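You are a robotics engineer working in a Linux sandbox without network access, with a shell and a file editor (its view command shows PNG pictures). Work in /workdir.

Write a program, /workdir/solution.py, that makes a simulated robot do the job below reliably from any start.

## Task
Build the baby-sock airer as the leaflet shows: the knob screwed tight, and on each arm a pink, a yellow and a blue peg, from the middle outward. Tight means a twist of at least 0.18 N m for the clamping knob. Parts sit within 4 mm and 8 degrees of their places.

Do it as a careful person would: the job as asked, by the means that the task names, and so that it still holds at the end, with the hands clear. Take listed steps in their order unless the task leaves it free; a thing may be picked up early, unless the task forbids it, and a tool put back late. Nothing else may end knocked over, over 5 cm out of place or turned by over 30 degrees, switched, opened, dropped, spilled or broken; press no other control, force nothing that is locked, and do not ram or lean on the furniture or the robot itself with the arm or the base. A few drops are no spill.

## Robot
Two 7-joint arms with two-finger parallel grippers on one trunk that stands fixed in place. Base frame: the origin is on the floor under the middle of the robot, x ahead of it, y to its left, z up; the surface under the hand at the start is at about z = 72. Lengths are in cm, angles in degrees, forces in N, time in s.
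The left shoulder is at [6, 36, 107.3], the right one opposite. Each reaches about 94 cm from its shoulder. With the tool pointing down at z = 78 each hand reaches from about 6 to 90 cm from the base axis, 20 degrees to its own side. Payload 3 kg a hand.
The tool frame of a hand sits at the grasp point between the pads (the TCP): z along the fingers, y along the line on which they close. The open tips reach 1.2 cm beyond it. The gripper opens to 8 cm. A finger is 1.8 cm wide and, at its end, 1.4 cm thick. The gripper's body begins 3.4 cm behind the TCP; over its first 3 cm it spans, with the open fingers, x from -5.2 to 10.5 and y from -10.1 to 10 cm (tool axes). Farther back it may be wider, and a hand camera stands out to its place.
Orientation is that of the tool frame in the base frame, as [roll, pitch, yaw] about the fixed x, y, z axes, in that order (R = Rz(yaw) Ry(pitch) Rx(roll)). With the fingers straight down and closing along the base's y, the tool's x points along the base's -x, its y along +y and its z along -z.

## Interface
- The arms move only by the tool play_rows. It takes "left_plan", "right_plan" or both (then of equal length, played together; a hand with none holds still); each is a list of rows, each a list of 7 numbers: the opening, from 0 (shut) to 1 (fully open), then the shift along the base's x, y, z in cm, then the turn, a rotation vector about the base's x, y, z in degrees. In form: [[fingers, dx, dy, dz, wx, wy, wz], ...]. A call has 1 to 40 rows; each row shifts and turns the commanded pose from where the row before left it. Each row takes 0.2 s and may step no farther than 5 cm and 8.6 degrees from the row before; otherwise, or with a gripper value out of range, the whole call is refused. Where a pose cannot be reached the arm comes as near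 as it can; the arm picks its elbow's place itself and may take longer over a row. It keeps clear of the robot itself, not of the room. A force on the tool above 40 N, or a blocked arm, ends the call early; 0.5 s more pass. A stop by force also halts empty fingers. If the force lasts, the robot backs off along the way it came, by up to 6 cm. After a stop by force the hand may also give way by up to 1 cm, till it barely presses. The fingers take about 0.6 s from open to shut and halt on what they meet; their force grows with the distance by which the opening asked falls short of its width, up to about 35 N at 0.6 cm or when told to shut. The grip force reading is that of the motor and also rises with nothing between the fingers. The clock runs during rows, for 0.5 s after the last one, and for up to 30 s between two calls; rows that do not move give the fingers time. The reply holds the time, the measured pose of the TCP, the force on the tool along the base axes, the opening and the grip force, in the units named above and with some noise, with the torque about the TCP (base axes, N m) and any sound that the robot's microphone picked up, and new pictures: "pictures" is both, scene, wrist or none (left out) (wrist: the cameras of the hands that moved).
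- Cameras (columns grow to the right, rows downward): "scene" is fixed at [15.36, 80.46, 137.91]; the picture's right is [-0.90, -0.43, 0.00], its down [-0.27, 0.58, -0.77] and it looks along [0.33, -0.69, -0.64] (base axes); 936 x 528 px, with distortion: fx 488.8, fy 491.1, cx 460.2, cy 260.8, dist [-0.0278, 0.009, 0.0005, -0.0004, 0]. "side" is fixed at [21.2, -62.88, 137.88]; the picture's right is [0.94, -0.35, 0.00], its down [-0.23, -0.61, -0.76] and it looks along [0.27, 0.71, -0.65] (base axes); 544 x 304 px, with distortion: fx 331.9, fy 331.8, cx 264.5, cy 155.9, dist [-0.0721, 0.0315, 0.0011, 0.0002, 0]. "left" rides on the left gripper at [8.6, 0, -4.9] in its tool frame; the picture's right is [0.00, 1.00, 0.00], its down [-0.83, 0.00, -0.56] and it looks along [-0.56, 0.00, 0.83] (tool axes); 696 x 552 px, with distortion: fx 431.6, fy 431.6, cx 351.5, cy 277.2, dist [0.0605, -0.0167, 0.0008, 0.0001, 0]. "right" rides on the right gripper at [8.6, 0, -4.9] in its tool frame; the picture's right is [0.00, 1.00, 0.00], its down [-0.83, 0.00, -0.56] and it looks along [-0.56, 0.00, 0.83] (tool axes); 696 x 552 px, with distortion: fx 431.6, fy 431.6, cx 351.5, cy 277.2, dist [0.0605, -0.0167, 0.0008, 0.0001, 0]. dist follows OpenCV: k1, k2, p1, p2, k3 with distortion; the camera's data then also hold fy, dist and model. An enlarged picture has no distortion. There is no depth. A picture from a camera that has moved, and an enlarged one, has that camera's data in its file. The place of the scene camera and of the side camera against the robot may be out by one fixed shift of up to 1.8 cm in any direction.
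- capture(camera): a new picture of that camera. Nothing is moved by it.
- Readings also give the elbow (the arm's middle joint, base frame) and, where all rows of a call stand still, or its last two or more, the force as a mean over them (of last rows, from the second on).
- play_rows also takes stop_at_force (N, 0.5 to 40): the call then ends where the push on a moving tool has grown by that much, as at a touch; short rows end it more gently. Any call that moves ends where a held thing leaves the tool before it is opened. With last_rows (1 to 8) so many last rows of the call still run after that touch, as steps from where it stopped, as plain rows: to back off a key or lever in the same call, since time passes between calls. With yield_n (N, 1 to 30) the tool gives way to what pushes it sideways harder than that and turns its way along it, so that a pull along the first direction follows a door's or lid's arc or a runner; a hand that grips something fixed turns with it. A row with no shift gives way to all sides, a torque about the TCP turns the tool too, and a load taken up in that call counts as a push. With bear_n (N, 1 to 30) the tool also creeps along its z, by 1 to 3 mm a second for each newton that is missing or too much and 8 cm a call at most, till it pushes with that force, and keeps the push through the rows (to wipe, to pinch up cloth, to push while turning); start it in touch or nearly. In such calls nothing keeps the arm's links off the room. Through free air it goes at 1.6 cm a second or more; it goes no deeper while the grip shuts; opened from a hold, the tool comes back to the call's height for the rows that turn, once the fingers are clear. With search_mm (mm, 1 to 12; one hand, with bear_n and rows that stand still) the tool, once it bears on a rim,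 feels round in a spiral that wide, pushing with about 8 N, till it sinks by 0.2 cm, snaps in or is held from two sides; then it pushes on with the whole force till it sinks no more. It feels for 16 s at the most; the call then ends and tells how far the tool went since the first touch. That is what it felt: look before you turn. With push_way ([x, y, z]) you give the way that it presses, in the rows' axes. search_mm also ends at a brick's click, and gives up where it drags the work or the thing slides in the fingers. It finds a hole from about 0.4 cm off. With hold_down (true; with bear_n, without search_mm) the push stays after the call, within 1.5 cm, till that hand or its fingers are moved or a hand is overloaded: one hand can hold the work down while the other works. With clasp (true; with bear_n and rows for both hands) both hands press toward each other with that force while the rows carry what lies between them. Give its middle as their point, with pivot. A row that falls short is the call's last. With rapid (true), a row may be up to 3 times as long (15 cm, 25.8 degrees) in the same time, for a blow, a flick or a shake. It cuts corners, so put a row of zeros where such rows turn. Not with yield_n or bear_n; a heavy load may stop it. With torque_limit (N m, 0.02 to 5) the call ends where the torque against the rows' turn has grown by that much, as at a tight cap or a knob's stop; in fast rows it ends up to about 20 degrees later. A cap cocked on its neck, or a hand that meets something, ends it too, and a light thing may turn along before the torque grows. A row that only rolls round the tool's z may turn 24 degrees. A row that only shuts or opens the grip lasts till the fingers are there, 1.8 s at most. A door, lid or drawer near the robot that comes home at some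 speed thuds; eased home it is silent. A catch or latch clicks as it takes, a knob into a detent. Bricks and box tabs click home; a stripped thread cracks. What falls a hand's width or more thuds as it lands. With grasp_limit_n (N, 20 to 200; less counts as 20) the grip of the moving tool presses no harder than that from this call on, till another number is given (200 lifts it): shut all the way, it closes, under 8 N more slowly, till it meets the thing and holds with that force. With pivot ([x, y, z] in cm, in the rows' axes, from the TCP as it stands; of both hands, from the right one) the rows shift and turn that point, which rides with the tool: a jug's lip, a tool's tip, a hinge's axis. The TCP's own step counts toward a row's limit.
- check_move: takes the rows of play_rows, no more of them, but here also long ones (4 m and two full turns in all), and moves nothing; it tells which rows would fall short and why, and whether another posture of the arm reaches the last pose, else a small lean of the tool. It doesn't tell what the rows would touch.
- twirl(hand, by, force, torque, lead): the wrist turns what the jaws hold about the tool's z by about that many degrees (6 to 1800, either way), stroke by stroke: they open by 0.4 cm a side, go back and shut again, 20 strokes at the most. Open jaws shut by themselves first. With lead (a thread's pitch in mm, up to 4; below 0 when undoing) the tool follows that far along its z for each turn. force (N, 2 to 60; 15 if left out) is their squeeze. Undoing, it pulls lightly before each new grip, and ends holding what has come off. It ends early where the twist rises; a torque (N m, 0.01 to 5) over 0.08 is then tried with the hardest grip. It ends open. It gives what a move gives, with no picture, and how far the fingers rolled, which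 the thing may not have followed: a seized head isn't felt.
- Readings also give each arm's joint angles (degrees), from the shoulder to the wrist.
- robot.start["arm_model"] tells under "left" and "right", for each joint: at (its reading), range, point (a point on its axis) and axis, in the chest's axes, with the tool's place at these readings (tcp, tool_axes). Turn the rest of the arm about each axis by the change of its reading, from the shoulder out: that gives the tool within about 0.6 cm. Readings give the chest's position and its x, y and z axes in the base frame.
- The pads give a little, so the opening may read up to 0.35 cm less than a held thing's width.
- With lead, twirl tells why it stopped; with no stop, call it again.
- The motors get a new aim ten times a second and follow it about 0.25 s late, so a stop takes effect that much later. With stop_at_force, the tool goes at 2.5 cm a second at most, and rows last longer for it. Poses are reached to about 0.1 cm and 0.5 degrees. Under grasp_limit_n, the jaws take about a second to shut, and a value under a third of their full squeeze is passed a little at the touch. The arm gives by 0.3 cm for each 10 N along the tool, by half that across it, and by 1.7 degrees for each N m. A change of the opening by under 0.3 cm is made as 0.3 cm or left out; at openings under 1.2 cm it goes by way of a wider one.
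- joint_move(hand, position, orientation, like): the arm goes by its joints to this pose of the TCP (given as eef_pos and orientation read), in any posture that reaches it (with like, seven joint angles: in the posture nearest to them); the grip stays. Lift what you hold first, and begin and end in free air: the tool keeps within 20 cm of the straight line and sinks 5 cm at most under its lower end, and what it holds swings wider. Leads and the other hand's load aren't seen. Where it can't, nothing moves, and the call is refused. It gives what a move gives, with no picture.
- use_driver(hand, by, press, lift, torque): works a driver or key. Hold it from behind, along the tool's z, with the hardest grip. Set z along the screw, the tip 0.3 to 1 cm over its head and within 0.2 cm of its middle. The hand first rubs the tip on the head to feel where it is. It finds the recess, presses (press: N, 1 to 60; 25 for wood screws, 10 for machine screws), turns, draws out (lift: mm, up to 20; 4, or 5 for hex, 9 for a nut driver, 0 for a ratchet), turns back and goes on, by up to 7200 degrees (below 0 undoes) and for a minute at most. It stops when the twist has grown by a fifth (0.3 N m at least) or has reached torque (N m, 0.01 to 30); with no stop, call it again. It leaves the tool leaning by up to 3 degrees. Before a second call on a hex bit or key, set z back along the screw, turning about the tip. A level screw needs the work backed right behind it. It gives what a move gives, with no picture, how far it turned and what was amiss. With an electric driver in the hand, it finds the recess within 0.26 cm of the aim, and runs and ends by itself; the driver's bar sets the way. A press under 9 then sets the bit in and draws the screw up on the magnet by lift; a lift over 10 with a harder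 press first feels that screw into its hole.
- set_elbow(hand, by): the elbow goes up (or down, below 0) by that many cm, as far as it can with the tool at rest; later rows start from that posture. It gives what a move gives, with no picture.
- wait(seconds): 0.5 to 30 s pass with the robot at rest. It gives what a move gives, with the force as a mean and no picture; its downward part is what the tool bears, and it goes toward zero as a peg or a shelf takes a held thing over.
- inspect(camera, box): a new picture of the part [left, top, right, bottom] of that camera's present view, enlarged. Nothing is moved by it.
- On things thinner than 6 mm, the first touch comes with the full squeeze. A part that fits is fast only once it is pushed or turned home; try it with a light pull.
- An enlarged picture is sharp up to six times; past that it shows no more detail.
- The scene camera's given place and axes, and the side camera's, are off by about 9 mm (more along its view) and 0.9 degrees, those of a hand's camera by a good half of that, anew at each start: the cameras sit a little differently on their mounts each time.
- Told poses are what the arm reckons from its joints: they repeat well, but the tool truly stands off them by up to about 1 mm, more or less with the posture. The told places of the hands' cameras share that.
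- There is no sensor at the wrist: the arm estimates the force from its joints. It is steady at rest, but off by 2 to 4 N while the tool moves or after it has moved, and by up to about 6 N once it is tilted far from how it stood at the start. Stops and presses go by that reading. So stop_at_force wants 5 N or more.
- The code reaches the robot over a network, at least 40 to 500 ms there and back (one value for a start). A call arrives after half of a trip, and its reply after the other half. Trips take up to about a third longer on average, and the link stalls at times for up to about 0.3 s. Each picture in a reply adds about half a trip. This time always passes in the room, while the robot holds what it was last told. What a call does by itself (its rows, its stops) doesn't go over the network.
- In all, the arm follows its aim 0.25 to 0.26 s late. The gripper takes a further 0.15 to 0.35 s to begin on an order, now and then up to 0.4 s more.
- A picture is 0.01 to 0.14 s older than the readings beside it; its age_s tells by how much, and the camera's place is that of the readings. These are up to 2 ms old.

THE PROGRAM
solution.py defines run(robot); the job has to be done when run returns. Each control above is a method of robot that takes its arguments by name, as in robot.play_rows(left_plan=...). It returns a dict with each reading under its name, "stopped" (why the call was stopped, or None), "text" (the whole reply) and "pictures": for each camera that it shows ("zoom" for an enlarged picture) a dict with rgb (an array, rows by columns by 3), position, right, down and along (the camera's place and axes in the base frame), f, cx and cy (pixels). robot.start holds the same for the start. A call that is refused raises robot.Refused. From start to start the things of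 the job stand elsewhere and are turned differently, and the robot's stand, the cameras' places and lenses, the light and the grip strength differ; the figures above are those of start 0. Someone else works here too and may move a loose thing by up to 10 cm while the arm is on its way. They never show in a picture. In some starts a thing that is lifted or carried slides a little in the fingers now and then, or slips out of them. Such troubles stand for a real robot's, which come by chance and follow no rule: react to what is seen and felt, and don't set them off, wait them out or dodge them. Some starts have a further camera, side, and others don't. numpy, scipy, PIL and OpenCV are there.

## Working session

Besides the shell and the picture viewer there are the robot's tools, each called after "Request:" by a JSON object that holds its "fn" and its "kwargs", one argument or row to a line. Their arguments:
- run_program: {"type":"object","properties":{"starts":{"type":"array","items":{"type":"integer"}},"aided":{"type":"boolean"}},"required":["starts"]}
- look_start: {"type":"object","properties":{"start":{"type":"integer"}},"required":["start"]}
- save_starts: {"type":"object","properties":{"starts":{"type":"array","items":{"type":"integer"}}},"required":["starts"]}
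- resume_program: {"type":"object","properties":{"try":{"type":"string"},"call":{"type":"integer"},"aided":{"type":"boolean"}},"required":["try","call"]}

Start 0 reads:
t: 0.0
left_eef_pos: [54.17, 19.8, 103.74]
left_orientation: [-180.0, 0.0, -180.0]
left_ft_force: [0.0, 0.0, 0.0]
left_torque: [0.0, 0.0, 0.0]
left_gripper_width: 7.99
left_grasp_force: 0.1
left_joint angles: [13.5, -4.5, 5.0, 129.1, 0.4, 55.4, 18.3]
left_elbow: [11.4, 34.01, 139.5]
right_eef_pos: [51.75, -32.63, 101.89]
right_orientation: [179.9, 0.1, -180.0]
right_ft_force: [0.0, 0.0, 0.0]
right_torque: [0.0, 0.0, 0.0]
right_gripper_width: 7.99
right_grasp_force: 0.0
right_joint angles: [-0.5, -11.5, 4.6, 139.8, 1.2, 51.6, 3.3]
right_elbow: [7.8, -35.4, 139.9]
chest position: [0.0, 0.02, 107.3]
chest axes: [[1.0, 0.0004, 0.0], [-0.0004, 1.0, 0.0], [0.0, 0.0, 1.0]]
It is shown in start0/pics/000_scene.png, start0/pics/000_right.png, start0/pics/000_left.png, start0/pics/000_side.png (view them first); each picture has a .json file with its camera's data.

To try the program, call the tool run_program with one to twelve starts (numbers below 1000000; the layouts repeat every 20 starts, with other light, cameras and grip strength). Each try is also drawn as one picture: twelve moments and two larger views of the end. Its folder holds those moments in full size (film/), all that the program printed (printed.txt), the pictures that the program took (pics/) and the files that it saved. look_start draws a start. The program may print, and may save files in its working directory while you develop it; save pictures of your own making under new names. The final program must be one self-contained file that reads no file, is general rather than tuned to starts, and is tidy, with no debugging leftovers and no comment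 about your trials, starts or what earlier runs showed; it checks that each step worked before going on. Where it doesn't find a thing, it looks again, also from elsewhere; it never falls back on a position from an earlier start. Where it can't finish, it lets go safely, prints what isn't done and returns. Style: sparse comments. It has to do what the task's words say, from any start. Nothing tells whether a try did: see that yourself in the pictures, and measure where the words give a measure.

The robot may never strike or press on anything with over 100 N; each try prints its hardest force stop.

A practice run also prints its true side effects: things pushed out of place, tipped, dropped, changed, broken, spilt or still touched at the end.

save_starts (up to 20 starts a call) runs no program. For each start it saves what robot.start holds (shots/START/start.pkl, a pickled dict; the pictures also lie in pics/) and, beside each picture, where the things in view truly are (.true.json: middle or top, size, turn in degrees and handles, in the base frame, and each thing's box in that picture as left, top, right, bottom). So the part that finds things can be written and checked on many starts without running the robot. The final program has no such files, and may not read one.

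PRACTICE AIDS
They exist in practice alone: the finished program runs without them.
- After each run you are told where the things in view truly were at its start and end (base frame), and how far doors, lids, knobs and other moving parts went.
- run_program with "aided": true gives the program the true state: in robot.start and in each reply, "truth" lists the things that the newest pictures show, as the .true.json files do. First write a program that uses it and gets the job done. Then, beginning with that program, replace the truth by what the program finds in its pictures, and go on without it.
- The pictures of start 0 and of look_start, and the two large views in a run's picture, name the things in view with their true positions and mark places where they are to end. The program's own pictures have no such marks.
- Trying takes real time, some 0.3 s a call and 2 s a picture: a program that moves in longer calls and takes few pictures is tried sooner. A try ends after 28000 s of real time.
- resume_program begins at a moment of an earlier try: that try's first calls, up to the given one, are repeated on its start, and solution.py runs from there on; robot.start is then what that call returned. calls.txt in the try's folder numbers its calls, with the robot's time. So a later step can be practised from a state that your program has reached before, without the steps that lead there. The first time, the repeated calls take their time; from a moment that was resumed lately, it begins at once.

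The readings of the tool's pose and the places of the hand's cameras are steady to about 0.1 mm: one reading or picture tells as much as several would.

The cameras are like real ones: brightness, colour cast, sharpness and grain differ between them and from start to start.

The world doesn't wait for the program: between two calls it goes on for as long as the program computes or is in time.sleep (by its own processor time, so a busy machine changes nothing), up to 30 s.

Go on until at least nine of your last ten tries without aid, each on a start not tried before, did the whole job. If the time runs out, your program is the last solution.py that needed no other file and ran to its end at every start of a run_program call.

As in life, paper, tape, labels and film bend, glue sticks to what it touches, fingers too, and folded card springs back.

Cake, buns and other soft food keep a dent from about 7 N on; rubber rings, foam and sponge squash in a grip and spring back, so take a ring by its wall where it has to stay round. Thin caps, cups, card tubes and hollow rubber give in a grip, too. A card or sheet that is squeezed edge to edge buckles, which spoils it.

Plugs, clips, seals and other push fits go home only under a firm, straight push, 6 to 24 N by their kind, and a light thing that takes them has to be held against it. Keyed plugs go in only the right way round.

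```bash
cd /workdir; ls -laR . | head -50; cat start0/pics/*.json | head -200; nproc; free -g; python3 -c "import cv2, scipy, numpy; print(cv2.__version__, scipy.__version__, numpy.__version__)"
```

```text
.:
total 16
drwxr-xr-x  4 agent agent 4096 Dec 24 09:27 .
drwxr-xr-x 22 root  root  4096 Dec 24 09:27 ..
drwxr-xr-x  2 agent agent 4096 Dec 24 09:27 pics
drwxr-xr-x  3 agent agent 4096 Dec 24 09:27 start0

./pics:
total 8
drwxr-xr-x 2 agent agent 4096 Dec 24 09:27 .
drwxr-xr-x 4 agent agent 4096 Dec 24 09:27 ..

./start0:
total 12
drwxr-xr-x 3 agent agent 4096 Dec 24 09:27 .
drwxr-xr-x 4 agent agent 4096 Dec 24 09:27 ..
drwxr-xr-x 2 agent agent 4096 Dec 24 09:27 pics

./start0/pics:
total 2108
drwxr-xr-x 2 agent agent   4096 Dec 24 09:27 .
drwxr-xr-x 3 agent agent   4096 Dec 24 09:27 ..
-rw-r--r-- 1 agent agent    270 Jan  1  1970 000_left.json
-rw-r--r-- 1 agent agent 521791 Jan  1  1970 000_left.png
-rw-r--r-- 1 agent agent    271 Jan  1  1970 000_right.json
-rw-r--r-- 1 agent agent 550007 Jan  1  1970 000_right.png
-rw-r--r-- 1 agent agent    273 Jan  1  1970 000_scene.json
-rw-r--r-- 1 agent agent 796024 Jan  1  1970 000_scene.png
-rw-r--r-- 1 agent agent    272 Jan  1  1970 000_side.json
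-rw-r--r-- 1 agent agent 257773 Jan  1  1970 000_side.png
{"position": [45.6, 19.83, 108.62], "right": [-0.0016, 1.0, 0.0012], "down": [0.8262, 0.0006, 0.5633], "along": [0.5633, 0.0019, -0.8262], "f": 431.6, "cx": 351.5, "cy": 277.2, "fy": 431.6, "dist": [0.0605, -0.0167, 0.0008, 0.0001, 0], "model": "radial", "age_s": 0.051}{"position": [43.2, -32.55, 106.73], "right": [-0.0014, 1.0, 0.0016], "down": [0.8254, 0.0003, 0.5646], "along": [0.5646, 0.0021, -0.8254], "f": 431.6, "cx": 351.5, "cy": 277.2, "fy": 431.6, "dist": [0.0605, -0.0167, 0.0008, 0.0001, 0], "model": "radial", "age_s": 0.028}{"position": [15.36, 80.46, 137.91], "right": [-0.9046, -0.4262, 0.0], "down": [-0.274, 0.5816, -0.7659], "along": [0.3264, -0.6928, -0.643], "f": 488.8, "cx": 460.2, "cy": 260.8, "fy": 491.1, "dist": [-0.0278, 0.009, 0.0005, -0.0004, 0], "model": "radial", "age_s": 0.044}{"position": [21.2, -62.88, 137.88], "right": [0.936, -0.352, 0.0], "down": [-0.2299, -0.6115, -0.7571], "along": [0.2665, 0.7086, -0.6533], "f": 331.9, "cx": 264.5, "cy": 155.9, "fy": 331.8, "dist": [-0.0721, 0.0315, 0.0011, 0.0002, 0], "model": "radial", "age_s": 0.051}2
               total        used        free      shared  buff/cache   available
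Mem:               3           0           3           0           0           3
Swap:              0           0           0
4.12.0 1.16.1 2.3.5
```

View /workdir/start0/pics/000_scene.png

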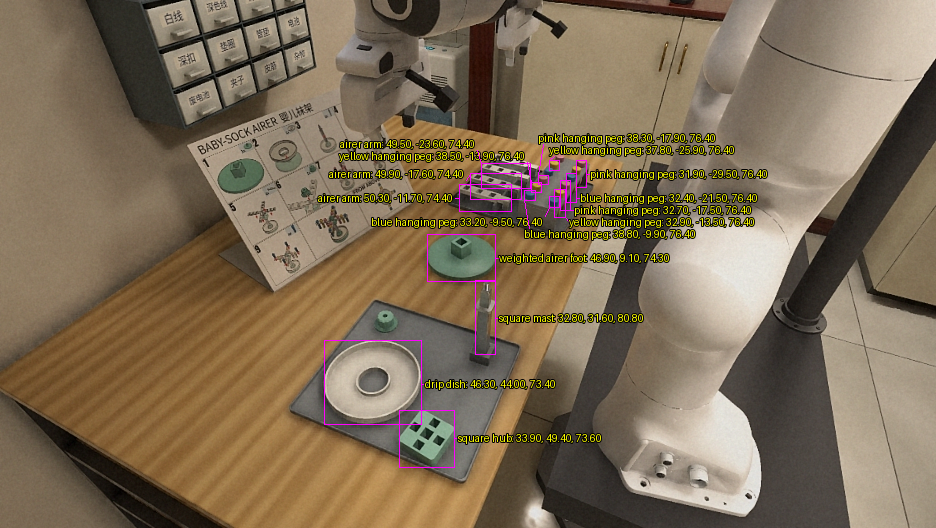

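View /workdir/start0/pics/000_right.png

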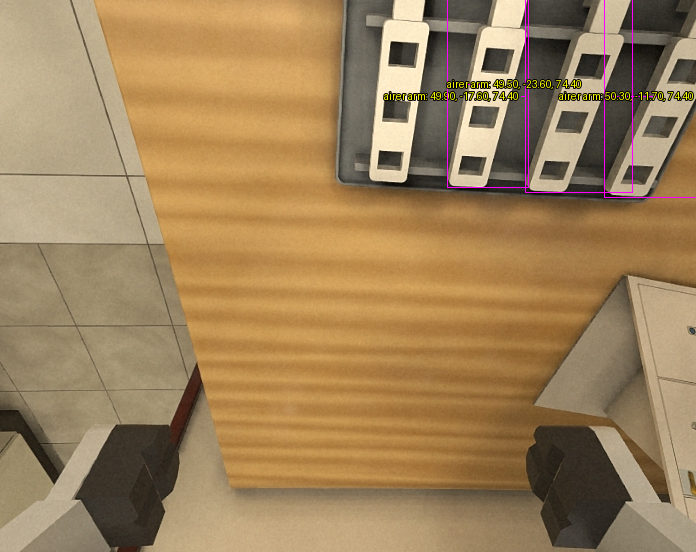

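View /workdir/start0/pics/000_left.png

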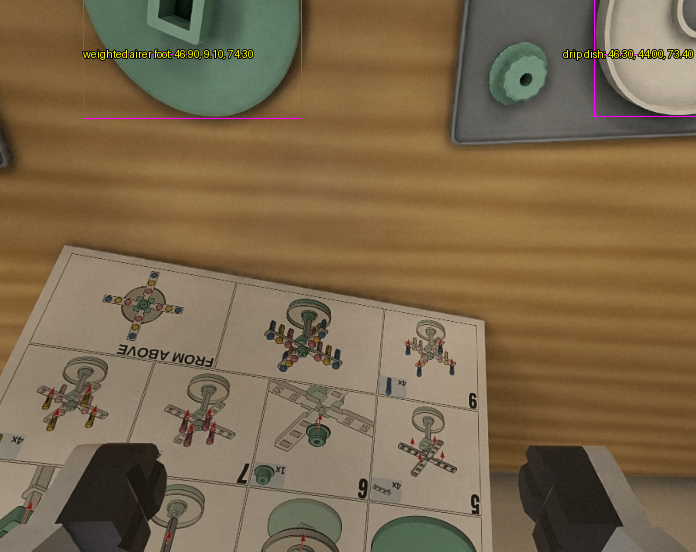

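View /workdir/start0/pics/000_side.png

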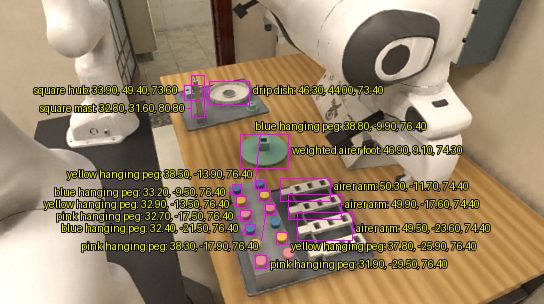

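Request:
{"fn": "save_starts", "kwargs": {
  "starts": [0,1,2,3,4,5,6,7,8,9,10,11,12,13,14,15,16,17,18,19]
}}

```text
shots/0: start.pkl, pics/000_scene.true.json, pics/000_right.true.json, pics/000_left.true.json, pics/000_side.true.json
shots/1: start.pkl, pics/000_scene.true.json, pics/000_right.true.json, pics/000_left.true.json, pics/000_side.true.json
shots/2: start.pkl, pics/000_scene.true.json, pics/000_right.true.json, pics/000_left.true.json, pics/000_side.true.json
shots/3: start.pkl, pics/000_scene.true.json, pics/000_right.true.json, pics/000_left.true.json, pics/000_side.true.json
shots/4: start.pkl, pics/000_scene.true.json, pics/000_right.true.json, pics/000_left.true.json, pics/000_side.true.json
shots/5: start.pkl, pics/000_scene.true.json, pics/000_right.true.json, pics/000_left.true.json, pics/000_side.true.json
shots/6: start.pkl, pics/000_scene.true.json, pics/000_right.true.json, pics/000_left.true.json, pics/000_side.true.json
shots/7: start.pkl, pics/000_scene.true.json, pics/000_right.true.json, pics/000_left.true.json, pics/000_side.true.json
shots/8: start.pkl, pics/000_scene.true.json, pics/000_right.true.json, pics/000_left.true.json, pics/000_side.true.json
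shots/9: start.pkl, pics/000_scene.true.json, pics/000_right.true.json, pics/000_left.true.json, pics/000_side.true.json
shots/10: start.pkl, pics/000_scene.true.json, pics/000_right.true.json, pics/000_left.true.json, pics/000_side.true.json
shots/11: start.pkl, pics/000_scene.true.json, pics/000_right.true.json, pics/000_left.true.json, pics/000_side.true.json
shots/12: start.pkl, pics/000_scene.true.json, pics/000_right.true.json, pics/000_left.true.json, pics/000_side.true.json
shots/13: start.pkl, pics/000_scene.true.json, pics/000_right.true.json, pics/000_left.true.json, pics/000_side.true.json
shots/14: start.pkl, pics/000_scene.true.json, pics/000_right.true.json, pics/000_left.true.json, pics/000_side.true.json
shots/15: start.pkl, pics/000_scene.true.json, pics/000_right.true.json, pics/000_left.true.json, pics/000_side.true.json
shots/16: start.pkl, pics/000_scene.true.json, pics/000_right.true.json, pics/000_left.true.json, pics/000_side.true.json
shots/17: start.pkl, pics/000_scene.true.json, pics/000_right.true.json, pics/000_left.true.json, pics/000_side.true.json
shots/18: start.pkl, pics/000_scene.true.json, pics/000_right.true.json, pics/000_left.true.json, pics/000_side.true.json
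shots/19: start.pkl, pics/000_scene.true.json, pics/000_right.true.json, pics/000_left.true.json, pics/000_side.true.json
```

```bash
cd /workdir; ls -R shots/0; cat shots/0/pics/000_scene.true.json; echo; cat shots/0/pics/000_left.true.json; echo; python3 -c "
import pickle
s=pickle.load(open('shots/0/start.pkl','rb'))
for k,v in s.items():
    if k=='pictures':
        for c,p in v.items(): print(c,{a:(b if a!='rgb' else b.shape) for a,b in p.items()})
    else: print(k,':',v)
"
```

```text
shots/0:
pics
start.pkl

shots/0/pics:
000_left.json
000_left.png
000_left.true.json
000_right.json
000_right.png
000_right.true.json
000_scene.json
000_scene.png
000_scene.true.json
000_side.json
000_side.png
000_side.true.json
{"time_s": 0.0, "things": [{"name": "weighted airer foot", "centre": [46.9, 9.1, 74.3], "size": [14.4, 14.4, 4.6], "yaw": -20.0, "tilt": 0, "foot_top_z": [72.0, 76.6], "box": [427, 234, 495, 281]}, {"name": "drip dish", "centre": [46.3, 44.0, 73.4], "size": [15.1, 15.1, 1.8], "yaw": -88.0, "tilt": 0, "foot_top_z": [72.5, 74.3], "box": [324, 340, 421, 424]}, {"name": "square mast", "centre": [32.8, 31.6, 80.8], "size": [2.6, 2.6, 16.7], "yaw": -88.0, "tilt": 0, "foot_top_z": [72.5, 89.2], "box": [475, 280, 495, 354]}, {"name": "square hub", "centre": [33.9, 49.4, 73.6], "size": [5.9, 5.9, 2.2], "yaw": 83.0, "tilt": 0, "foot_top_z": [72.5, 74.7], "box": [399, 410, 454, 467]}, {"name": "airer arm", "centre": [50.3, -11.7, 74.4], "size": [12.9, 2.8, 3.0], "yaw": -4.0, "tilt": 0, "foot_top_z": [72.9, 75.9], "box": [459, 184, 511, 211]}, {"name": "pink hanging peg", "centre": [32.7, -17.5, 76.4], "size": [2.2, 2.2, 7.1], "yaw": -94.0, "tilt": 0, "foot_top_z": [72.9, 80.0], "box": [560, 180, 570, 210]}, {"name": "yellow hanging peg", "centre": [38.5, -13.9, 76.4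], "size": [2.2, 2.2, 7.1], "yaw": -94.0, "tilt": 0, "foot_top_z": [72.9, 80.0], "box": [531, 182, 541, 192]}, {"name": "blue hanging peg", "centre": [33.2, -9.5, 76.4], "size": [2.2, 2.2, 7.1], "yaw": -94.0, "tilt": 0, "foot_top_z": [72.9, 80.0], "box": [549, 196, 559, 207]}, {"name": "airer arm", "centre": [49.9, -17.6, 74.4], "size": [12.9, 2.8, 3.0], "yaw": -4.0, "tilt": 0, "foot_top_z": [72.9, 75.9], "box": [470, 173, 521, 199]}, {"name": "pink hanging peg", "centre": [31.9, -29.5, 76.4], "size": [2.2, 2.2, 7.1], "yaw": -94.0, "tilt": 0, "foot_top_z": [72.9, 80.0], "box": [576, 160, 586, 187]}, {"name": "yellow hanging peg", "centre": [37.8, -25.9, 76.4], "size": [2.2, 2.2, 7.1], "yaw": -94.0, "tilt": 0, "foot_top_z": [72.9, 80.0], "box": [549, 160, 559, 170]}, {"name": "blue hanging peg", "centre": [32.4, -21.5, 76.4], "size": [2.2, 2.2, 7.1], "yaw": -94.0, "tilt": 0, "foot_top_z": [72.9, 80.0], "box": [566, 173, 576, 202]}, {"name": "airer arm", "centre": [49.5, -23.6, 74.4], "size": [12.9, 2.8, 3.0], "yaw": -4.0, "tilt": 0, "foot_top_z": [72.9, 75.9], "box": [481, 163, 530, 188]}, {"name": "pink hanging peg", "centre": [38.3, -17.9, 76.4], "size": [2.2, 2.2, 7.1], "yaw": -94.0, "tilt": 0, "foot_top_z": [72.9, 80.0], "box": [538, 175, 548, 184]}, {"name": "yellow hanging peg", "centre": [32.9, -13.5, 76.4], "size": [2.2, 2.2, 7.1], "yaw": -94.0, "tilt": 0, "foot_top_z": [72.9, 80.0], "box": [554, 189, 565, 217]}, {"name": "blue hanging peg", "centre": [38.8, -9.9, 76.4], "size": [2.2, 2.2, 7.1], "yaw": -94.0, "tilt": 0, "foot_top_z": [72.9, 80.0], "box": [524, 190, 535, 200]}]}
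{"time_s": 0.0, "things": [{"name": "weighted airer foot", "centre": [46.9, 9.1, 74.3], "size": [14.4, 14.4, 4.6], "yaw": -20.0, "tilt": 0, "foot_top_z": [72.0, 76.6], "box": [83, -4, 301, 118]}, {"name": "drip dish", "centre": [46.3, 44.0, 73.4], "size": [15.1, 15.1, 1.8], "yaw": -88.0, "tilt": 0, "foot_top_z": [72.5, 74.3], "box": [594, -7, 712, 116]}, {"name": "square mast", "centre": [32.8, 31.6, 80.8], "size": [2.6, 2.6, 16.7], "yaw": -88.0, "tilt": 0, "foot_top_z": [72.5, 89.2]}, {"name": "square hub", "centre": [33.9, 49.4, 73.6], "size": [5.9, 5.9, 2.2], "yaw": 83.0, "tilt": 0, "foot_top_z": [72.5, 74.7]}, {"name": "airer arm", "centre": [50.3, -11.7, 74.4], "size": [12.9, 2.8, 3.0], "yaw": -4.0, "tilt": 0, "foot_top_z": [72.9, 75.9]}, {"name": "pink hanging peg", "centre": [32.7, -17.5, 76.4], "size": [2.2, 2.2, 7.1], "yaw": -94.0, "tilt": 0, "foot_top_z": [72.9, 80.0]}, {"name": "yellow hanging peg", "centre": [38.5, -13.9, 76.4], "size": [2.2, 2.2, 7.1], "yaw": -94.0, "tilt": 0, "foot_top_z": [72.9, 80.0]}, {"name": "blue hanging peg", "centre": [33.2, -9.5, 76.4], "size": [2.2, 2.2, 7.1], "yaw": -94.0, "tilt": 0, "foot_top_z": [72.9, 80.0]}, {"name": "airer arm", "centre": [49.9, -17.6, 74.4], "size": [12.9, 2.8, 3.0], "yaw": -4.0, "tilt": 0, "foot_top_z": [72.9, 75.9]}, {"name": "pink hanging peg", "centre": [31.9, -29.5, 76.4], "size": [2.2, 2.2, 7.1], "yaw": -94.0, "tilt": 0, "foot_top_z": [72.9, 80.0]}, {"name": "yellow hanging peg", "centre": [37.8, -25.9, 76.4], "size": [2.2, 2.2, 7.1], "yaw": -94.0, "tilt": 0, "foot_top_z": [72.9, 80.0]}, {"name": "blue hanging peg", "centre": [32.4, -21.5, 76.4], "size": [2.2, 2.2, 7.1], "yaw": -94.0, "tilt": 0, "foot_top_z": [72.9, 80.0]}, {"name": "airer arm", "centre": [49.5, -23.6, 74.4], "size": [12.9, 2.8, 3.0],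 "yaw": -4.0, "tilt": 0, "foot_top_z": [72.9, 75.9]}, {"name": "pink hanging peg", "centre": [38.3, -17.9, 76.4], "size": [2.2, 2.2, 7.1], "yaw": -94.0, "tilt": 0, "foot_top_z": [72.9, 80.0]}, {"name": "yellow hanging peg", "centre": [32.9, -13.5, 76.4], "size": [2.2, 2.2, 7.1], "yaw": -94.0, "tilt": 0, "foot_top_z": [72.9, 80.0]}, {"name": "blue hanging peg", "centre": [38.8, -9.9, 76.4], "size": [2.2, 2.2, 7.1], "yaw": -94.0, "tilt": 0, "foot_top_z": [72.9, 80.0]}]}
stopped : None
text : t: 0.0
left_eef_pos: [54.17, 19.8, 103.74]
left_orientation: [-180.0, 0.0, -180.0]
left_ft_force: [0.0, 0.0, 0.0]
left_torque: [0.0, 0.0, 0.0]
left_gripper_width: 7.99
left_grasp_force: 0.1
left_joint angles: [13.5, -4.5, 5.0, 129.1, 0.4, 55.4, 18.3]
left_elbow: [11.4, 34.01, 139.5]
right_eef_pos: [51.75, -32.63, 101.89]
right_orientation: [179.9, 0.1, -180.0]
right_ft_force: [0.0, 0.0, 0.0]
right_torque: [0.0, 0.0, 0.0]
right_gripper_width: 7.99
right_grasp_force: 0.0
right_joint angles: [-0.5, -11.5, 4.6, 139.8, 1.2, 51.6, 3.3]
right_elbow: [7.8, -35.4, 139.9]
chest position: [0.0, 0.02, 107.3]
chest axes: [[1.0, 0.0004, 0.0], [-0.0004, 1.0, 0.0], [0.0, 0.0, 1.0]]
t : 0.0
left_eef_pos : [54.17, 19.8, 103.74]
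left_orientation : [-180.0, 0.0, -180.0]
left_ft_force : [0.0, 0.0, 0.0]
left_torque : [0.0, 0.0, 0.0]
left_gripper_width : 7.99
left_grasp_force : 0.1
left_joint angles : [13.5, -4.5, 5.0, 129.1, 0.4, 55.4, 18.3]
left_elbow : [11.4, 34.01, 139.5]
right_eef_pos : [51.75, -32.63, 101.89]
right_orientation : [179.9, 0.1, -180.0]
right_ft_force : [0.0, 0.0, 0.0]
right_torque : [0.0, 0.0, 0.0]
right_gripper_width : 7.99
right_grasp_force : 0.0
right_joint angles : [-0.5, -11.5, 4.6, 139.8, 1.2, 51.6, 3.3]
right_elbow : [7.8, -35.4, 139.9]
chest position : [0.0, 0.02, 107.3]
chest axes : [[1.0, 0.0004, 0.0], [-0.0004, 1.0, 0.0], [0.0, 0.0, 1.0]]
scene {'position': array([ 15.36,  80.46, 137.91]), 'right': array([-0.9046, -0.4262,  0.    ]), 'down': array([-0.274 ,  0.5816, -0.7659]), 'along': array([ 0.3264, -0.6928, -0.643 ]), 'f': 488.8, 'cx': 460.2, 'cy': 260.8, 'fy': 491.1, 'dist': array([-0.0278,  0.009 ,  0.0005, -0.0004,  0.    ]), 'model': 'radial', 'age_s': 0.044, 'rgb': (528, 936, 3)}
right {'position': array([ 43.2 , -32.55, 106.73]), 'right': array([-0.0014,  1.    ,  0.0016]), 'down': array([8.254e-01, 3.000e-04, 5.646e-01]), 'along': array([ 0.5646,  0.0021, -0.8254]), 'f': 431.6, 'cx': 351.5, 'cy': 277.2, 'fy': 431.6, 'dist': array([ 0.0605, -0.0167,  0.0008,  0.0001,  0.    ]), 'model': 'radial', 'age_s': 0.028, 'rgb': (552, 696, 3)}
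left {'position': array([ 45.6 ,  19.83, 108.62]), 'right': array([-0.0016,  1.    ,  0.0012]), 'down': array([8.262e-01, 6.000e-04, 5.633e-01]), 'along': array([ 0.5633,  0.0019, -0.8262]), 'f': 431.6, 'cx': 351.5, 'cy': 277.2, 'fy': 431.6, 'dist': array([ 0.0605, -0.0167,  0.0008,  0.0001,  0.    ]), 'model': 'radial', 'age_s': 0.051, 'rgb': (552, 696, 3)}
side {'position': array([ 21.2 , -62.88, 137.88]), 'right': array([ 0.936, -0.352,  0.   ]), 'down': array([-0.2299, -0.6115, -0.7571]), 'along': array([ 0.2665,  0.7086, -0.6533]), 'f': 331.9, 'cx': 264.5, 'cy': 155.9, 'fy': 331.8, 'dist': array([-0.0721,  0.0315,  0.0011,  0.0002,  0.    ]), 'model': 'radial', 'age_s': 0.051, 'rgb': (304, 544, 3)}
arm_model : {'left': {'at': [13.54, -4.54, 4.99, 129.13, 0.43, 55.4, 18.27], 'range': [[-164.0, 164.0], [-99.0, 99.0], [-164.0, 164.0], [6.0, 174.0], [-164.0, 164.0], [-33.0, 179.0], [-209.0, 119.0]], 'point': [[6.0, 36.0, 0.0], [6.0, 36.0, 0.0], [3.57, 36.59, 31.5], [11.37, 33.97, 32.15], [45.81, 22.54, 17.13], [45.81, 22.54, 17.13], [54.17, 19.79, 6.43]], 'axis': [[0.0, 0.0, -1.0], [0.2341, 0.9722, 0.0], [0.0769, -0.0185, -0.9969], [0.3175, 0.9482, 0.0069], [-0.7817, 0.2576, 0.568], [0.3134, 0.9496, 0.0006], [0.0, -0.0007, 1.0]], 'slides': [False, False, False, False, False, False, False], 'tcp': [54.17, 19.8, -3.57], 'tool_axes': [[-1.0, -0.0001, 0.0], [-0.0001, 1.0, 0.0007], [0.0, 0.0007, -1.0]]}, 'right': {'at': [-0.47, -11.5, 4.57, 139.79, 1.24, 51.59, 3.25], 'range': [[-164.0, 164.0], [-99.0, 99.0], [-164.0, 164.0], [6.0, 174.0], [-164.0, 164.0], [-33.0, 179.0], [-209.0, 119.0]], 'point': [[6.0, -36.0, 0.0], [6.0, -36.0, 0.0], [-0.3, -35.95, 30.97], [7.76, -35.36, 32.61], [42.94, -33.16, 15.26], [42.94, -33.16, 15.26], [51.74, -32.65, 4.58]], 'axis': [[0.0, 0.0, 1.0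], [0.0081, 1.0, 0.0], [-0.1993, 0.0016, 0.9799], [-0.07, 0.9974, -0.0159], [0.7832, 0.0451, -0.6201], [-0.0567, 0.9984, 0.001], [0.0015, 0.0011, -1.0]], 'slides': [False, False, False, False, False, False, False], 'tcp': [51.75, -32.64, -5.42], 'tool_axes': [[-1.0, 0.0001, -0.0015], [0.0001, 1.0, 0.0011], [0.0015, 0.0011, -1.0]]}}
```

```bash
cd /workdir; python3 -c "
import pickle,json,glob
for i in range(20):
    s=pickle.load(open(f'shots/{i}/start.pkl','rb'))
    print('==',i,s['left_eef_pos'],s['right_eef_pos'],list(s['pictures']), s['pictures']['scene']['position'], s['chest position'], s['pictures']['left']['f'], s['pictures']['left']['rgb'].shape, s['pictures']['left']['dist'], s['pictures']['scene']['rgb'].shape)
    seen={}
    for f in glob.glob(f'shots/{i}/pics/*.true.json'):
        for t in json.load(open(f))['things']:
            seen[(t['name'],tuple(t['centre']))]=t
    for k in sorted(seen):
        t=seen[k]
        if 'peg' in k[0] and i>2: continue
        print('   ',t['name'],t['centre'],t['size'],t['yaw'],t['foot_top_z'], {a:b for a,b in t.items() if a not in ('name','centre','size','yaw','tilt','foot_top_z','box')})
"
python3 -c "
from PIL import Image
for k in range(0,20,4):
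    W=Image.new('RGB',(936*2,528*2))
    for j in range(4):
        im=Image.open(f'/workdir/shots/{k+j}/pics/000_scene.png').resize((936,528))
        W.paste(im,((j%2)*936,(j//2)*528))
    W.save(f'/tmp/m{k}.png')
"
```

```text
== 0 [54.17, 19.8, 103.74] [51.75, -32.63, 101.89] ['scene', 'right', 'left', 'side'] [ 15.36  80.46 137.91] [0.0, 0.02, 107.3] 431.6 (552, 696, 3) [ 0.0605 -0.0167  0.0008  0.0001  0.    ] (528, 936, 3)
    airer arm [49.5, -23.6, 74.4] [12.9, 2.8, 3.0] -4.0 [72.9, 75.9] {}
    airer arm [49.9, -17.6, 74.4] [12.9, 2.8, 3.0] -4.0 [72.9, 75.9] {}
    airer arm [50.3, -11.7, 74.4] [12.9, 2.8, 3.0] -4.0 [72.9, 75.9] {}
    blue hanging peg [32.4, -21.5, 76.4] [2.2, 2.2, 7.1] -94.0 [72.9, 80.0] {}
    blue hanging peg [33.2, -9.5, 76.4] [2.2, 2.2, 7.1] -94.0 [72.9, 80.0] {}
    blue hanging peg [38.8, -9.9, 76.4] [2.2, 2.2, 7.1] -94.0 [72.9, 80.0] {}
    drip dish [46.3, 44.0, 73.4] [15.1, 15.1, 1.8] -88.0 [72.5, 74.3] {}
    pink hanging peg [31.9, -29.5, 76.4] [2.2, 2.2, 7.1] -94.0 [72.9, 80.0] {}
    pink hanging peg [32.7, -17.5, 76.4] [2.2, 2.2, 7.1] -94.0 [72.9, 80.0] {}
    pink hanging peg [38.3, -17.9, 76.4] [2.2, 2.2, 7.1] -94.0 [72.9, 80.0] {}
    square hub [33.9, 49.4, 73.6] [5.9, 5.9, 2.2] 83.0 [72.5, 74.7] {}
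    square mast [32.8, 31.6, 80.8] [2.6, 2.6, 16.7] -88.0 [72.5, 89.2] {}
    weighted airer foot [46.9, 9.1, 74.3] [14.4, 14.4, 4.6] -20.0 [72.0, 76.6] {}
    yellow hanging peg [32.9, -13.5, 76.4] [2.2, 2.2, 7.1] -94.0 [72.9, 80.0] {}
    yellow hanging peg [37.8, -25.9, 76.4] [2.2, 2.2, 7.1] -94.0 [72.9, 80.0] {}
    yellow hanging peg [38.5, -13.9, 76.4] [2.2, 2.2, 7.1] -94.0 [72.9, 80.0] {}
== 1 [53.93, 13.83, 103.25] [48.63, -24.79, 103.04] ['scene', 'right', 'left', 'side'] [ 96.01 -95.21 161.47] [-0.02, -0.02, 107.3] 431.6 (552, 696, 3) [ 0.0605 -0.0167  0.0008  0.0001  0.    ] (528, 936, 3)
    airer arm [53.9, -30.2, 74.4] [12.9, 2.8, 3.0] -4.0 [72.9, 75.9] {}
    airer arm [54.2, -24.2, 74.4] [12.9, 2.8, 3.0] -4.0 [72.9, 75.9] {}
    airer arm [54.6, -18.2, 74.4] [12.9, 2.8, 3.0] -4.0 [72.9, 75.9] {}
    blue hanging peg [36.8, -28.1, 76.4] [2.2, 2.2, 7.1] -94.0 [72.9, 80.0] {}
    blue hanging peg [37.6, -16.1, 76.4] [2.2, 2.2, 7.1] -94.0 [72.9, 80.0] {}
    blue hanging peg [43.2, -16.5, 76.4] [2.2, 2.2, 7.1] -94.0 [72.9, 80.0] {}
    drip dish [52.5, 42.9, 73.4] [15.1, 15.1, 1.8] -91.0 [72.5, 74.3] {}
    pink hanging peg [36.3, -36.1, 76.4] [2.2, 2.2, 7.1] -94.0 [72.9, 80.0] {}
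    pink hanging peg [37.1, -24.1, 76.4] [2.2, 2.2, 7.1] -94.0 [72.9, 80.0] {}
    pink hanging peg [42.7, -24.5, 76.4] [2.2, 2.2, 7.1] -94.0 [72.9, 80.0] {}
    square hub [38.7, 45.6, 73.6] [5.9, 5.9, 2.2] 112.0 [72.5, 74.7] {}
    square mast [38.4, 31.1, 80.8] [2.6, 2.6, 16.7] -91.0 [72.5, 89.2] {}
    weighted airer foot [49.7, 7.2, 74.3] [14.4, 14.4, 4.6] 63.0 [72.0, 76.6] {}
    yellow hanging peg [37.3, -20.1, 76.4] [2.2, 2.2, 7.1] -94.0 [72.9, 80.0] {}
    yellow hanging peg [42.2, -32.4, 76.4] [2.2, 2.2, 7.1] -94.0 [72.9, 80.0] {}
    yellow hanging peg [42.9, -20.5, 76.4] [2.2, 2.2, 7.1] -94.0 [72.9, 80.0] {}
== 2 [57.01, 1.68, 99.31] [41.94, -38.51, 99.61] ['scene', 'right', 'left', 'side'] [ 82.5  -65.56 139.65] [0.01, -0.01, 107.29] 431.6 (552, 696, 3) [ 0.0605 -0.0167  0.0008  0.0001  0.    ] (528, 936, 3)
    airer arm [49.0, -34.9, 74.4] [12.9, 2.8, 3.0] -2.0 [72.9, 75.9] {}
    airer arm [49.3, -28.9, 74.4] [12.9, 2.8, 3.0] -2.0 [72.9, 75.9] {}
    airer arm [49.5, -22.9, 74.4] [12.9, 2.8, 3.0] -2.0 [72.9, 75.9] {}
    blue hanging peg [31.9, -33.3, 76.4] [2.2, 2.2, 7.1] -92.0 [72.9, 80.0] {}
    blue hanging peg [32.4, -21.3, 76.4] [2.2, 2.2, 7.1] -92.0 [72.9, 80.0] {}
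    blue hanging peg [38.0, -21.5, 76.4] [2.2, 2.2, 7.1] -92.0 [72.9, 80.0] {}
    drip dish [46.3, 36.5, 73.4] [15.1, 15.1, 1.8] -84.0 [72.5, 74.3] {}
    pink hanging peg [31.6, -41.3, 76.4] [2.2, 2.2, 7.1] -92.0 [72.9, 80.0] {}
    pink hanging peg [32.1, -29.3, 76.4] [2.2, 2.2, 7.1] -92.0 [72.9, 80.0] {}
    pink hanging peg [37.7, -29.5, 76.4] [2.2, 2.2, 7.1] -92.0 [72.9, 80.0] {}
    square hub [32.3, 35.5, 73.6] [5.9, 5.9, 2.2] -84.0 [72.5, 74.7] {}
    square mast [33.7, 23.1, 80.8] [2.6, 2.6, 16.7] -84.0 [72.5, 89.2] {}
    weighted airer foot [45.8, -2.9, 74.3] [14.4, 14.4, 4.6] 129.0 [72.0, 76.6] {}
    yellow hanging peg [32.2, -25.3, 76.4] [2.2, 2.2, 7.1] -92.0 [72.9, 80.0] {}
    yellow hanging peg [37.4, -37.5, 76.4] [2.2, 2.2, 7.1] -92.0 [72.9, 80.0] {}
    yellow hanging peg [37.8, -25.5, 76.4] [2.2, 2.2, 7.1] -92.0 [72.9, 80.0] {}
== 3 [61.59, 20.98, 107.13] [52.5, -34.31, 103.6] ['scene', 'right', 'left', 'side'] [ 26.07  74.64 147.62] [0.01, 0.0, 107.3] 431.6 (552, 696, 3) [ 0.0605 -0.0167  0.0008  0.0001  0.    ] (528, 936, 3)
    airer arm [51.4, -12.0, 74.4] [12.9, 2.8, 3.0] 1.0 [72.9, 75.9] {}
    airer arm [51.5, -18.0, 74.4] [12.9, 2.8, 3.0] 1.0 [72.9, 75.9] {}
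    airer arm [51.6, -24.0, 74.4] [12.9, 2.8, 3.0] 1.0 [72.9, 75.9] {}
    drip dish [51.4, 44.0, 73.4] [15.1, 15.1, 1.8] -89.0 [72.5, 74.3] {}
    square hub [36.2, 47.0, 73.6] [5.9, 5.9, 2.2] 104.0 [72.5, 74.7] {}
    square mast [37.8, 31.7, 80.8] [2.6, 2.6, 16.7] -89.0 [72.5, 89.2] {}
    weighted airer foot [50.2, 8.2, 74.3] [14.4, 14.4, 4.6] 162.0 [72.0, 76.6] {}
== 4 [60.46, 15.41, 102.01] [53.86, -39.24, 103.49] ['scene', 'right', 'left', 'side'] [103.88  69.52 184.71] [0.0, -0.0, 107.3] 431.6 (552, 696, 3) [ 0.0605 -0.0167  0.0008  0.0001  0.    ] (528, 936, 3)
    airer arm [62.2, -28.6, 74.4] [12.9, 2.8, 3.0] 1.0 [72.9, 75.9] {}
    airer arm [62.2, -22.6, 74.4] [12.9, 2.8, 3.0] 1.0 [72.9, 75.9] {}
    airer arm [62.3, -34.6, 74.4] [12.9, 2.8, 3.0] 1.0 [72.9, 75.9] {}
    drip dish [63.0, 35.0, 73.4] [15.1, 15.1, 1.8] -90.0 [72.5, 74.3] {}
    square hub [49.5, 30.5, 73.6] [5.9, 5.9, 2.2] 53.0 [72.5, 74.7] {}
    square mast [49.1, 23.0, 80.8] [2.6, 2.6, 16.7] -90.0 [72.5, 89.2] {}
    weighted airer foot [59.2, 5.7, 74.3] [14.4, 14.4, 4.6] -177.0 [72.0, 76.6] {}
== 5 [53.42, 14.13, 101.31] [55.94, -28.84, 98.89] ['scene', 'right', 'left', 'side'] [ 13.61 110.4  161.25] [0.01, 0.0, 107.3] 431.6 (552, 696, 3) [ 0.0605 -0.0167  0.0008  0.0001  0.    ] (528, 936, 3)
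    airer arm [52.0, -11.0, 74.4] [12.9, 2.8, 3.0] 4.0 [72.9, 75.9] {}
    airer arm [52.4, -17.0, 74.4] [12.9, 2.8, 3.0] 4.0 [72.9, 75.9] {}
    airer arm [52.8, -23.0, 74.4] [12.9, 2.8, 3.0] 4.0 [72.9, 75.9] {}
    drip dish [51.9, 46.4, 73.4] [15.1, 15.1, 1.8] -93.0 [72.5, 74.3] {}
    square hub [38.9, 52.7, 73.6] [5.9, 5.9, 2.2] 166.0 [72.5, 74.7] {}
    square mast [37.4, 35.2, 80.8] [2.6, 2.6, 16.7] -93.0 [72.5, 89.2] {}
    weighted airer foot [49.2, 8.3, 74.3] [14.4, 14.4, 4.6] 83.0 [72.0, 76.6] {}
== 6 [52.81, 12.09, 103.78] [48.98, -30.81, 102.05] ['scene', 'right', 'left', 'side'] [ 88.76  46.56 165.12] [-0.0, 0.0, 107.3] 431.6 (552, 696, 3) [ 0.0605 -0.0167  0.0008  0.0001  0.    ] (528, 936, 3)
    airer arm [60.0, -29.9, 74.4] [12.9, 2.8, 3.0] -4.0 [72.9, 75.9] {}
    airer arm [60.4, -23.9, 74.4] [12.9, 2.8, 3.0] -4.0 [72.9, 75.9] {}
    airer arm [60.9, -17.9, 74.4] [12.9, 2.8, 3.0] -4.0 [72.9, 75.9] {}
    drip dish [56.9, 43.7, 73.4] [15.1, 15.1, 1.8] -90.0 [72.5, 74.3] {}
    square hub [43.3, 42.8, 73.6] [5.9, 5.9, 2.2] 81.0 [72.5, 74.7] {}
    square mast [43.0, 31.7, 80.8] [2.6, 2.6, 16.7] -90.0 [72.5, 89.2] {}
    weighted airer foot [52.5, -0.6, 74.3] [14.4, 14.4, 4.6] -157.0 [72.0, 76.6] {}
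== 7 [55.34, 22.69, 97.94] [51.67, -23.58, 98.3] ['scene', 'right', 'left', 'side'] [  5.46  98.48 162.34] [0.02, -0.0, 107.3] 431.6 (552, 696, 3) [ 0.0605 -0.0167  0.0008  0.0001  0.    ] (528, 936, 3)
    airer arm [54.6, -24.0, 74.4] [12.9, 2.8, 3.0] -1.0 [72.9, 75.9] {}
    airer arm [54.7, -18.0, 74.4] [12.9, 2.8, 3.0] -1.0 [72.9, 75.9] {}
    airer arm [54.8, -12.0, 74.4] [12.9, 2.8, 3.0] -1.0 [72.9, 75.9] {}
    drip dish [52.1, 43.5, 73.4] [15.1, 15.1, 1.8] -91.0 [72.5, 74.3] {}
    square hub [37.3, 39.2, 73.6] [5.9, 5.9, 2.2] -129.0 [72.5, 74.7] {}
    square mast [38.0, 31.8, 80.8] [2.6, 2.6, 16.7] -91.0 [72.5, 89.2] {}
    weighted airer foot [47.7, 11.4, 74.3] [14.4, 14.4, 4.6] 52.0 [72.0, 76.6] {}
== 8 [67.37, 12.61, 107.27] [43.93, -29.9, 103.72] ['scene', 'right', 'left', 'side'] [ 16.73  66.2  148.13] [-0.01, 0.02, 107.3] 431.6 (552, 696, 3) [ 0.0605 -0.0167  0.0008  0.0001  0.    ] (528, 936, 3)
    airer arm [49.4, -29.5, 74.4] [12.9, 2.8, 3.0] 0.0 [72.9, 75.9] {}
    airer arm [49.4, -23.5, 74.4] [12.9, 2.8, 3.0] 0.0 [72.9, 75.9] {}
    airer arm [49.4, -17.5, 74.4] [12.9, 2.8, 3.0] 0.0 [72.9, 75.9] {}
    drip dish [46.4, 38.9, 73.4] [15.1, 15.1, 1.8] -87.0 [72.5, 74.3] {}
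    square hub [32.4, 41.0, 73.6] [5.9, 5.9, 2.2] 43.0 [72.5, 74.7] {}
    square mast [33.1, 26.2, 80.8] [2.6, 2.6, 16.7] -87.0 [72.5, 89.2] {}
    weighted airer foot [40.8, 6.8, 74.3] [14.4, 14.4, 4.6] -45.0 [72.0, 76.6] {}
== 9 [54.82, 12.41, 105.92] [51.38, -34.05, 99.36] ['scene', 'right', 'left', 'side'] [ 22.75  62.45 159.97] [0.0, -0.0, 107.32] 431.6 (552, 696, 3) [ 0.0605 -0.0167  0.0008  0.0001  0.    ] (528, 936, 3)
    airer arm [49.5, -15.6, 74.4] [12.9, 2.8, 3.0] 1.0 [72.9, 75.9] {}
    airer arm [49.6, -21.6, 74.4] [12.9, 2.8, 3.0] 1.0 [72.9, 75.9] {}
    airer arm [49.8, -27.6, 74.4] [12.9, 2.8, 3.0] 1.0 [72.9, 75.9] {}
    drip dish [46.8, 42.1, 73.4] [15.1, 15.1, 1.8] -92.0 [72.5, 74.3] {}
    square hub [32.2, 46.5, 73.6] [5.9, 5.9, 2.2] -42.0 [72.5, 74.7] {}
    square mast [32.6, 30.5, 80.8] [2.6, 2.6, 16.7] -92.0 [72.5, 89.2] {}
    weighted airer foot [46.6, 7.8, 74.3] [14.4, 14.4, 4.6] -38.0 [72.0, 76.6] {}
== 10 [40.7, 5.28, 106.96] [54.52, -41.4, 106.11] ['scene', 'right', 'left', 'side'] [  7.51  63.9  140.62] [-0.02, 0.01, 107.29] 431.6 (552, 696, 3) [ 0.0605 -0.0167  0.0008  0.0001  0.    ] (528, 936, 3)
    airer arm [52.4, -34.4, 74.4] [12.9, 2.8, 3.0] -6.0 [72.9, 75.9] {}
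    airer arm [53.0, -28.5, 74.4] [12.9, 2.8, 3.0] -6.0 [72.9, 75.9] {}
    airer arm [53.6, -22.5, 74.4] [12.9, 2.8, 3.0] -6.0 [72.9, 75.9] {}
    drip dish [50.3, 35.7, 73.4] [15.1, 15.1, 1.8] -86.0 [72.5, 74.3] {}
    square hub [36.9, 33.2, 73.6] [5.9, 5.9, 2.2] 105.0 [72.5, 74.7] {}
    square mast [37.3, 22.8, 80.8] [2.6, 2.6, 16.7] -86.0 [72.5, 89.2] {}
    weighted airer foot [48.5, 2.8, 74.3] [14.4, 14.4, 4.6] -43.0 [72.0, 76.6] {}
== 11 [51.09, 20.7, 101.36] [56.6, -35.53, 102.92] ['scene', 'right', 'left', 'side'] [ 14.47 -59.35 138.14] [0.01, 0.01, 107.31] 431.6 (552, 696, 3) [ 0.0605 -0.0167  0.0008  0.0001  0.    ] (528, 936, 3)
    airer arm [53.7, -22.8, 74.4] [12.9, 2.8, 3.0] -1.0 [72.9, 75.9] {}
    airer arm [53.8, -16.8, 74.4] [12.9, 2.8, 3.0] -1.0 [72.9, 75.9] {}
    airer arm [53.8, -10.8, 74.4] [12.9, 2.8, 3.0] -1.0 [72.9, 75.9] {}
    drip dish [50.9, 45.5, 73.4] [15.1, 15.1, 1.8] -87.0 [72.5, 74.3] {}
    square hub [36.9, 45.2, 73.6] [5.9, 5.9, 2.2] -87.0 [72.5, 74.7] {}
    square mast [37.6, 32.7, 80.8] [2.6, 2.6, 16.7] -87.0 [72.5, 89.2] {}
    weighted airer foot [51.8, 6.5, 74.3] [14.4, 14.4, 4.6] 58.0 [72.0, 76.6] {}
== 12 [61.08, 16.59, 103.28] [60.08, -28.43, 97.84] ['scene', 'right', 'left', 'side'] [ 16.85 -62.04 134.63] [-0.01, 0.01, 107.3] 431.6 (552, 696, 3) [ 0.0605 -0.0167  0.0008  0.0001  0.    ] (528, 936, 3)
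    airer arm [52.5, -10.3, 74.4] [12.9, 2.8, 3.0] 8.0 [72.9, 75.9] {}
    airer arm [53.3, -16.2, 74.4] [12.9, 2.8, 3.0] 8.0 [72.9, 75.9] {}
    airer arm [54.1, -22.2, 74.4] [12.9, 2.8, 3.0] 8.0 [72.9, 75.9] {}
    drip dish [52.0, 44.4, 73.4] [15.1, 15.1, 1.8] -90.0 [72.5, 74.3] {}
    square hub [37.0, 48.1, 73.6] [5.9, 5.9, 2.2] -125.0 [72.5, 74.7] {}
    square mast [38.1, 32.5, 80.8] [2.6, 2.6, 16.7] -90.0 [72.5, 89.2] {}
    weighted airer foot [52.0, 13.2, 74.3] [14.4, 14.4, 4.6] -154.0 [72.0, 76.6] {}
== 13 [48.24, 27.18, 105.65] [50.76, -11.05, 100.77] ['scene', 'right', 'left', 'side'] [  4.68 -85.72 154.01] [-0.01, 0.02, 107.3] 431.6 (552, 696, 3) [ 0.0605 -0.0167  0.0008  0.0001  0.    ] (528, 936, 3)
    airer arm [46.8, -3.1, 74.4] [12.9, 2.8, 3.0] 2.0 [72.9, 75.9] {}
    airer arm [46.9, -9.1, 74.4] [12.9, 2.8, 3.0] 2.0 [72.9, 75.9] {}
    airer arm [47.1, -15.1, 74.4] [12.9, 2.8, 3.0] 2.0 [72.9, 75.9] {}
    drip dish [47.1, 56.2, 73.4] [15.1, 15.1, 1.8] -94.0 [72.5, 74.3] {}
    square hub [32.1, 51.5, 73.6] [5.9, 5.9, 2.2] 76.0 [72.5, 74.7] {}
    square mast [32.4, 45.1, 80.8] [2.6, 2.6, 16.7] -94.0 [72.5, 89.2] {}
    weighted airer foot [42.8, 19.8, 74.3] [14.4, 14.4, 4.6] 44.0 [72.0, 76.6] {}
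== 14 [65.18, 18.79, 101.14] [54.35, -27.38, 106.79] ['scene', 'right', 'left', 'side'] [ 51.37  71.94 156.62] [0.01, -0.01, 107.3] 431.6 (552, 696, 3) [ 0.0605 -0.0167  0.0008  0.0001  0.    ] (528, 936, 3)
    airer arm [52.4, -24.4, 74.4] [12.9, 2.8, 3.0] -1.0 [72.9, 75.9] {}
    airer arm [52.4, -18.4, 74.4] [12.9, 2.8, 3.0] -1.0 [72.9, 75.9] {}
    airer arm [52.5, -12.4, 74.4] [12.9, 2.8, 3.0] -1.0 [72.9, 75.9] {}
    drip dish [50.9, 46.3, 73.4] [15.1, 15.1, 1.8] -86.0 [72.5, 74.3] {}
    square hub [37.9, 39.7, 73.6] [5.9, 5.9, 2.2] 4.0 [72.5, 74.7] {}
    square mast [37.8, 33.4, 80.8] [2.6, 2.6, 16.7] -86.0 [72.5, 89.2] {}
    weighted airer foot [48.6, 4.9, 74.3] [14.4, 14.4, 4.6] 158.0 [72.0, 76.6] {}
== 15 [62.28, 27.76, 98.09] [48.5, -21.94, 99.11] ['scene', 'right', 'left', 'side'] [ 99.39 -37.41 150.38] [0.01, -0.0, 107.28] 431.6 (552, 696, 3) [ 0.0605 -0.0167  0.0008  0.0001  0.    ] (528, 936, 3)
    airer arm [58.6, -25.0, 74.4] [12.9, 2.8, 3.0] -6.0 [72.9, 75.9] {}
    airer arm [59.2, -19.0, 74.4] [12.9, 2.8, 3.0] -6.0 [72.9, 75.9] {}
    airer arm [59.8, -13.0, 74.4] [12.9, 2.8, 3.0] -6.0 [72.9, 75.9] {}
    drip dish [56.3, 44.8, 73.4] [15.1, 15.1, 1.8] -86.0 [72.5, 74.3] {}
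    square hub [42.3, 44.4, 73.6] [5.9, 5.9, 2.2] -86.0 [72.5, 74.7] {}
    square mast [43.3, 31.9, 80.8] [2.6, 2.6, 16.7] -86.0 [72.5, 89.2] {}
    weighted airer foot [51.9, 12.5, 74.3] [14.4, 14.4, 4.6] 104.0 [72.0, 76.6] {}
== 16 [61.33, 26.56, 103.93] [57.84, -33.15, 102.36] ['scene', 'right', 'left', 'side'] [ 16.67 -84.95 221.22] [-0.0, 0.02, 107.3] 431.6 (552, 696, 3) [ 0.0605 -0.0167  0.0008  0.0001  0.    ] (528, 936, 3)
    airer arm [51.7, -23.7, 74.4] [12.9, 2.8, 3.0] -1.0 [72.9, 75.9] {}
    airer arm [51.8, -17.7, 74.4] [12.9, 2.8, 3.0] -1.0 [72.9, 75.9] {}
    airer arm [51.9, -11.7, 74.4] [12.9, 2.8, 3.0] -1.0 [72.9, 75.9] {}
    drip dish [52.2, 46.2, 73.4] [15.1, 15.1, 1.8] -91.0 [72.5, 74.3] {}
    square hub [37.9, 42.9, 73.6] [5.9, 5.9, 2.2] -4.0 [72.5, 74.7] {}
    square mast [38.1, 34.4, 80.8] [2.6, 2.6, 16.7] -91.0 [72.5, 89.2] {}
    weighted airer foot [49.0, 14.6, 74.3] [14.4, 14.4, 4.6] 116.0 [72.0, 76.6] {}
== 17 [65.95, 17.14, 100.32] [58.29, -32.69, 100.08] ['scene', 'right', 'left', 'side'] [  8.92 -89.92 157.06] [0.0, -0.0, 107.29] 431.6 (552, 696, 3) [ 0.0605 -0.0167  0.0008  0.0001  0.    ] (528, 936, 3)
    airer arm [53.4, -13.0, 74.4] [12.9, 2.8, 3.0] 1.0 [72.9, 75.9] {}
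    airer arm [53.5, -19.0, 74.4] [12.9, 2.8, 3.0] 1.0 [72.9, 75.9] {}
    airer arm [53.7, -25.0, 74.4] [12.9, 2.8, 3.0] 1.0 [72.9, 75.9] {}
    drip dish [53.0, 45.0, 73.4] [15.1, 15.1, 1.8] -90.0 [72.5, 74.3] {}
    square hub [37.7, 49.5, 73.6] [5.9, 5.9, 2.2] -66.0 [72.5, 74.7] {}
    square mast [39.1, 33.0, 80.8] [2.6, 2.6, 16.7] -90.0 [72.5, 89.2] {}
    weighted airer foot [48.8, 6.8, 74.3] [14.4, 14.4, 4.6] 67.0 [72.0, 76.6] {}
== 18 [58.06, 32.36, 106.92] [62.72, -19.15, 105.4] ['scene', 'right', 'left', 'side'] [ 93.75  53.61 163.28] [0.02, -0.0, 107.3] 431.6 (552, 696, 3) [ 0.0605 -0.0167  0.0008  0.0001  0.    ] (528, 936, 3)
    airer arm [58.8, -0.1, 74.4] [12.9, 2.8, 3.0] 4.0 [72.9, 75.9] {}
    airer arm [59.2, -6.1, 74.4] [12.9, 2.8, 3.0] 4.0 [72.9, 75.9] {}
    airer arm [59.6, -12.1, 74.4] [12.9, 2.8, 3.0] 4.0 [72.9, 75.9] {}
    drip dish [57.0, 55.1, 73.4] [15.1, 15.1, 1.8] -92.0 [72.5, 74.3] {}
    square hub [42.8, 59.3, 73.6] [5.9, 5.9, 2.2] -3.0 [72.5, 74.7] {}
    square mast [42.8, 43.5, 80.8] [2.6, 2.6, 16.7] -92.0 [72.5, 89.2] {}
    weighted airer foot [55.4, 25.8, 74.3] [14.4, 14.4, 4.6] -34.0 [72.0, 76.6] {}
== 19 [52.48, 8.39, 96.89] [46.94, -37.98, 104.36] ['scene', 'right', 'left', 'side'] [-12.57 -88.66 217.73] [0.0, -0.01, 107.3] 431.6 (552, 696, 3) [ 0.0605 -0.0167  0.0008  0.0001  0.    ] (528, 936, 3)
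    airer arm [47.7, -21.7, 74.4] [12.9, 2.8, 3.0] 6.0 [72.9, 75.9] {}
    airer arm [48.4, -27.7, 74.4] [12.9, 2.8, 3.0] 6.0 [72.9, 75.9] {}
    airer arm [49.0, -33.6, 74.4] [12.9, 2.8, 3.0] 6.0 [72.9, 75.9] {}
    drip dish [46.9, 34.7, 73.4] [15.1, 15.1, 1.8] -90.0 [72.5, 74.3] {}
    square hub [31.7, 37.0, 73.6] [5.9, 5.9, 2.2] 66.0 [72.5, 74.7] {}
    square mast [33.0, 22.8, 80.8] [2.6, 2.6, 16.7] -90.0 [72.5, 89.2] {}
    weighted airer foot [41.2, -2.9, 74.3] [14.4, 14.4, 4.6] 26.0 [72.0, 76.6] {}
```

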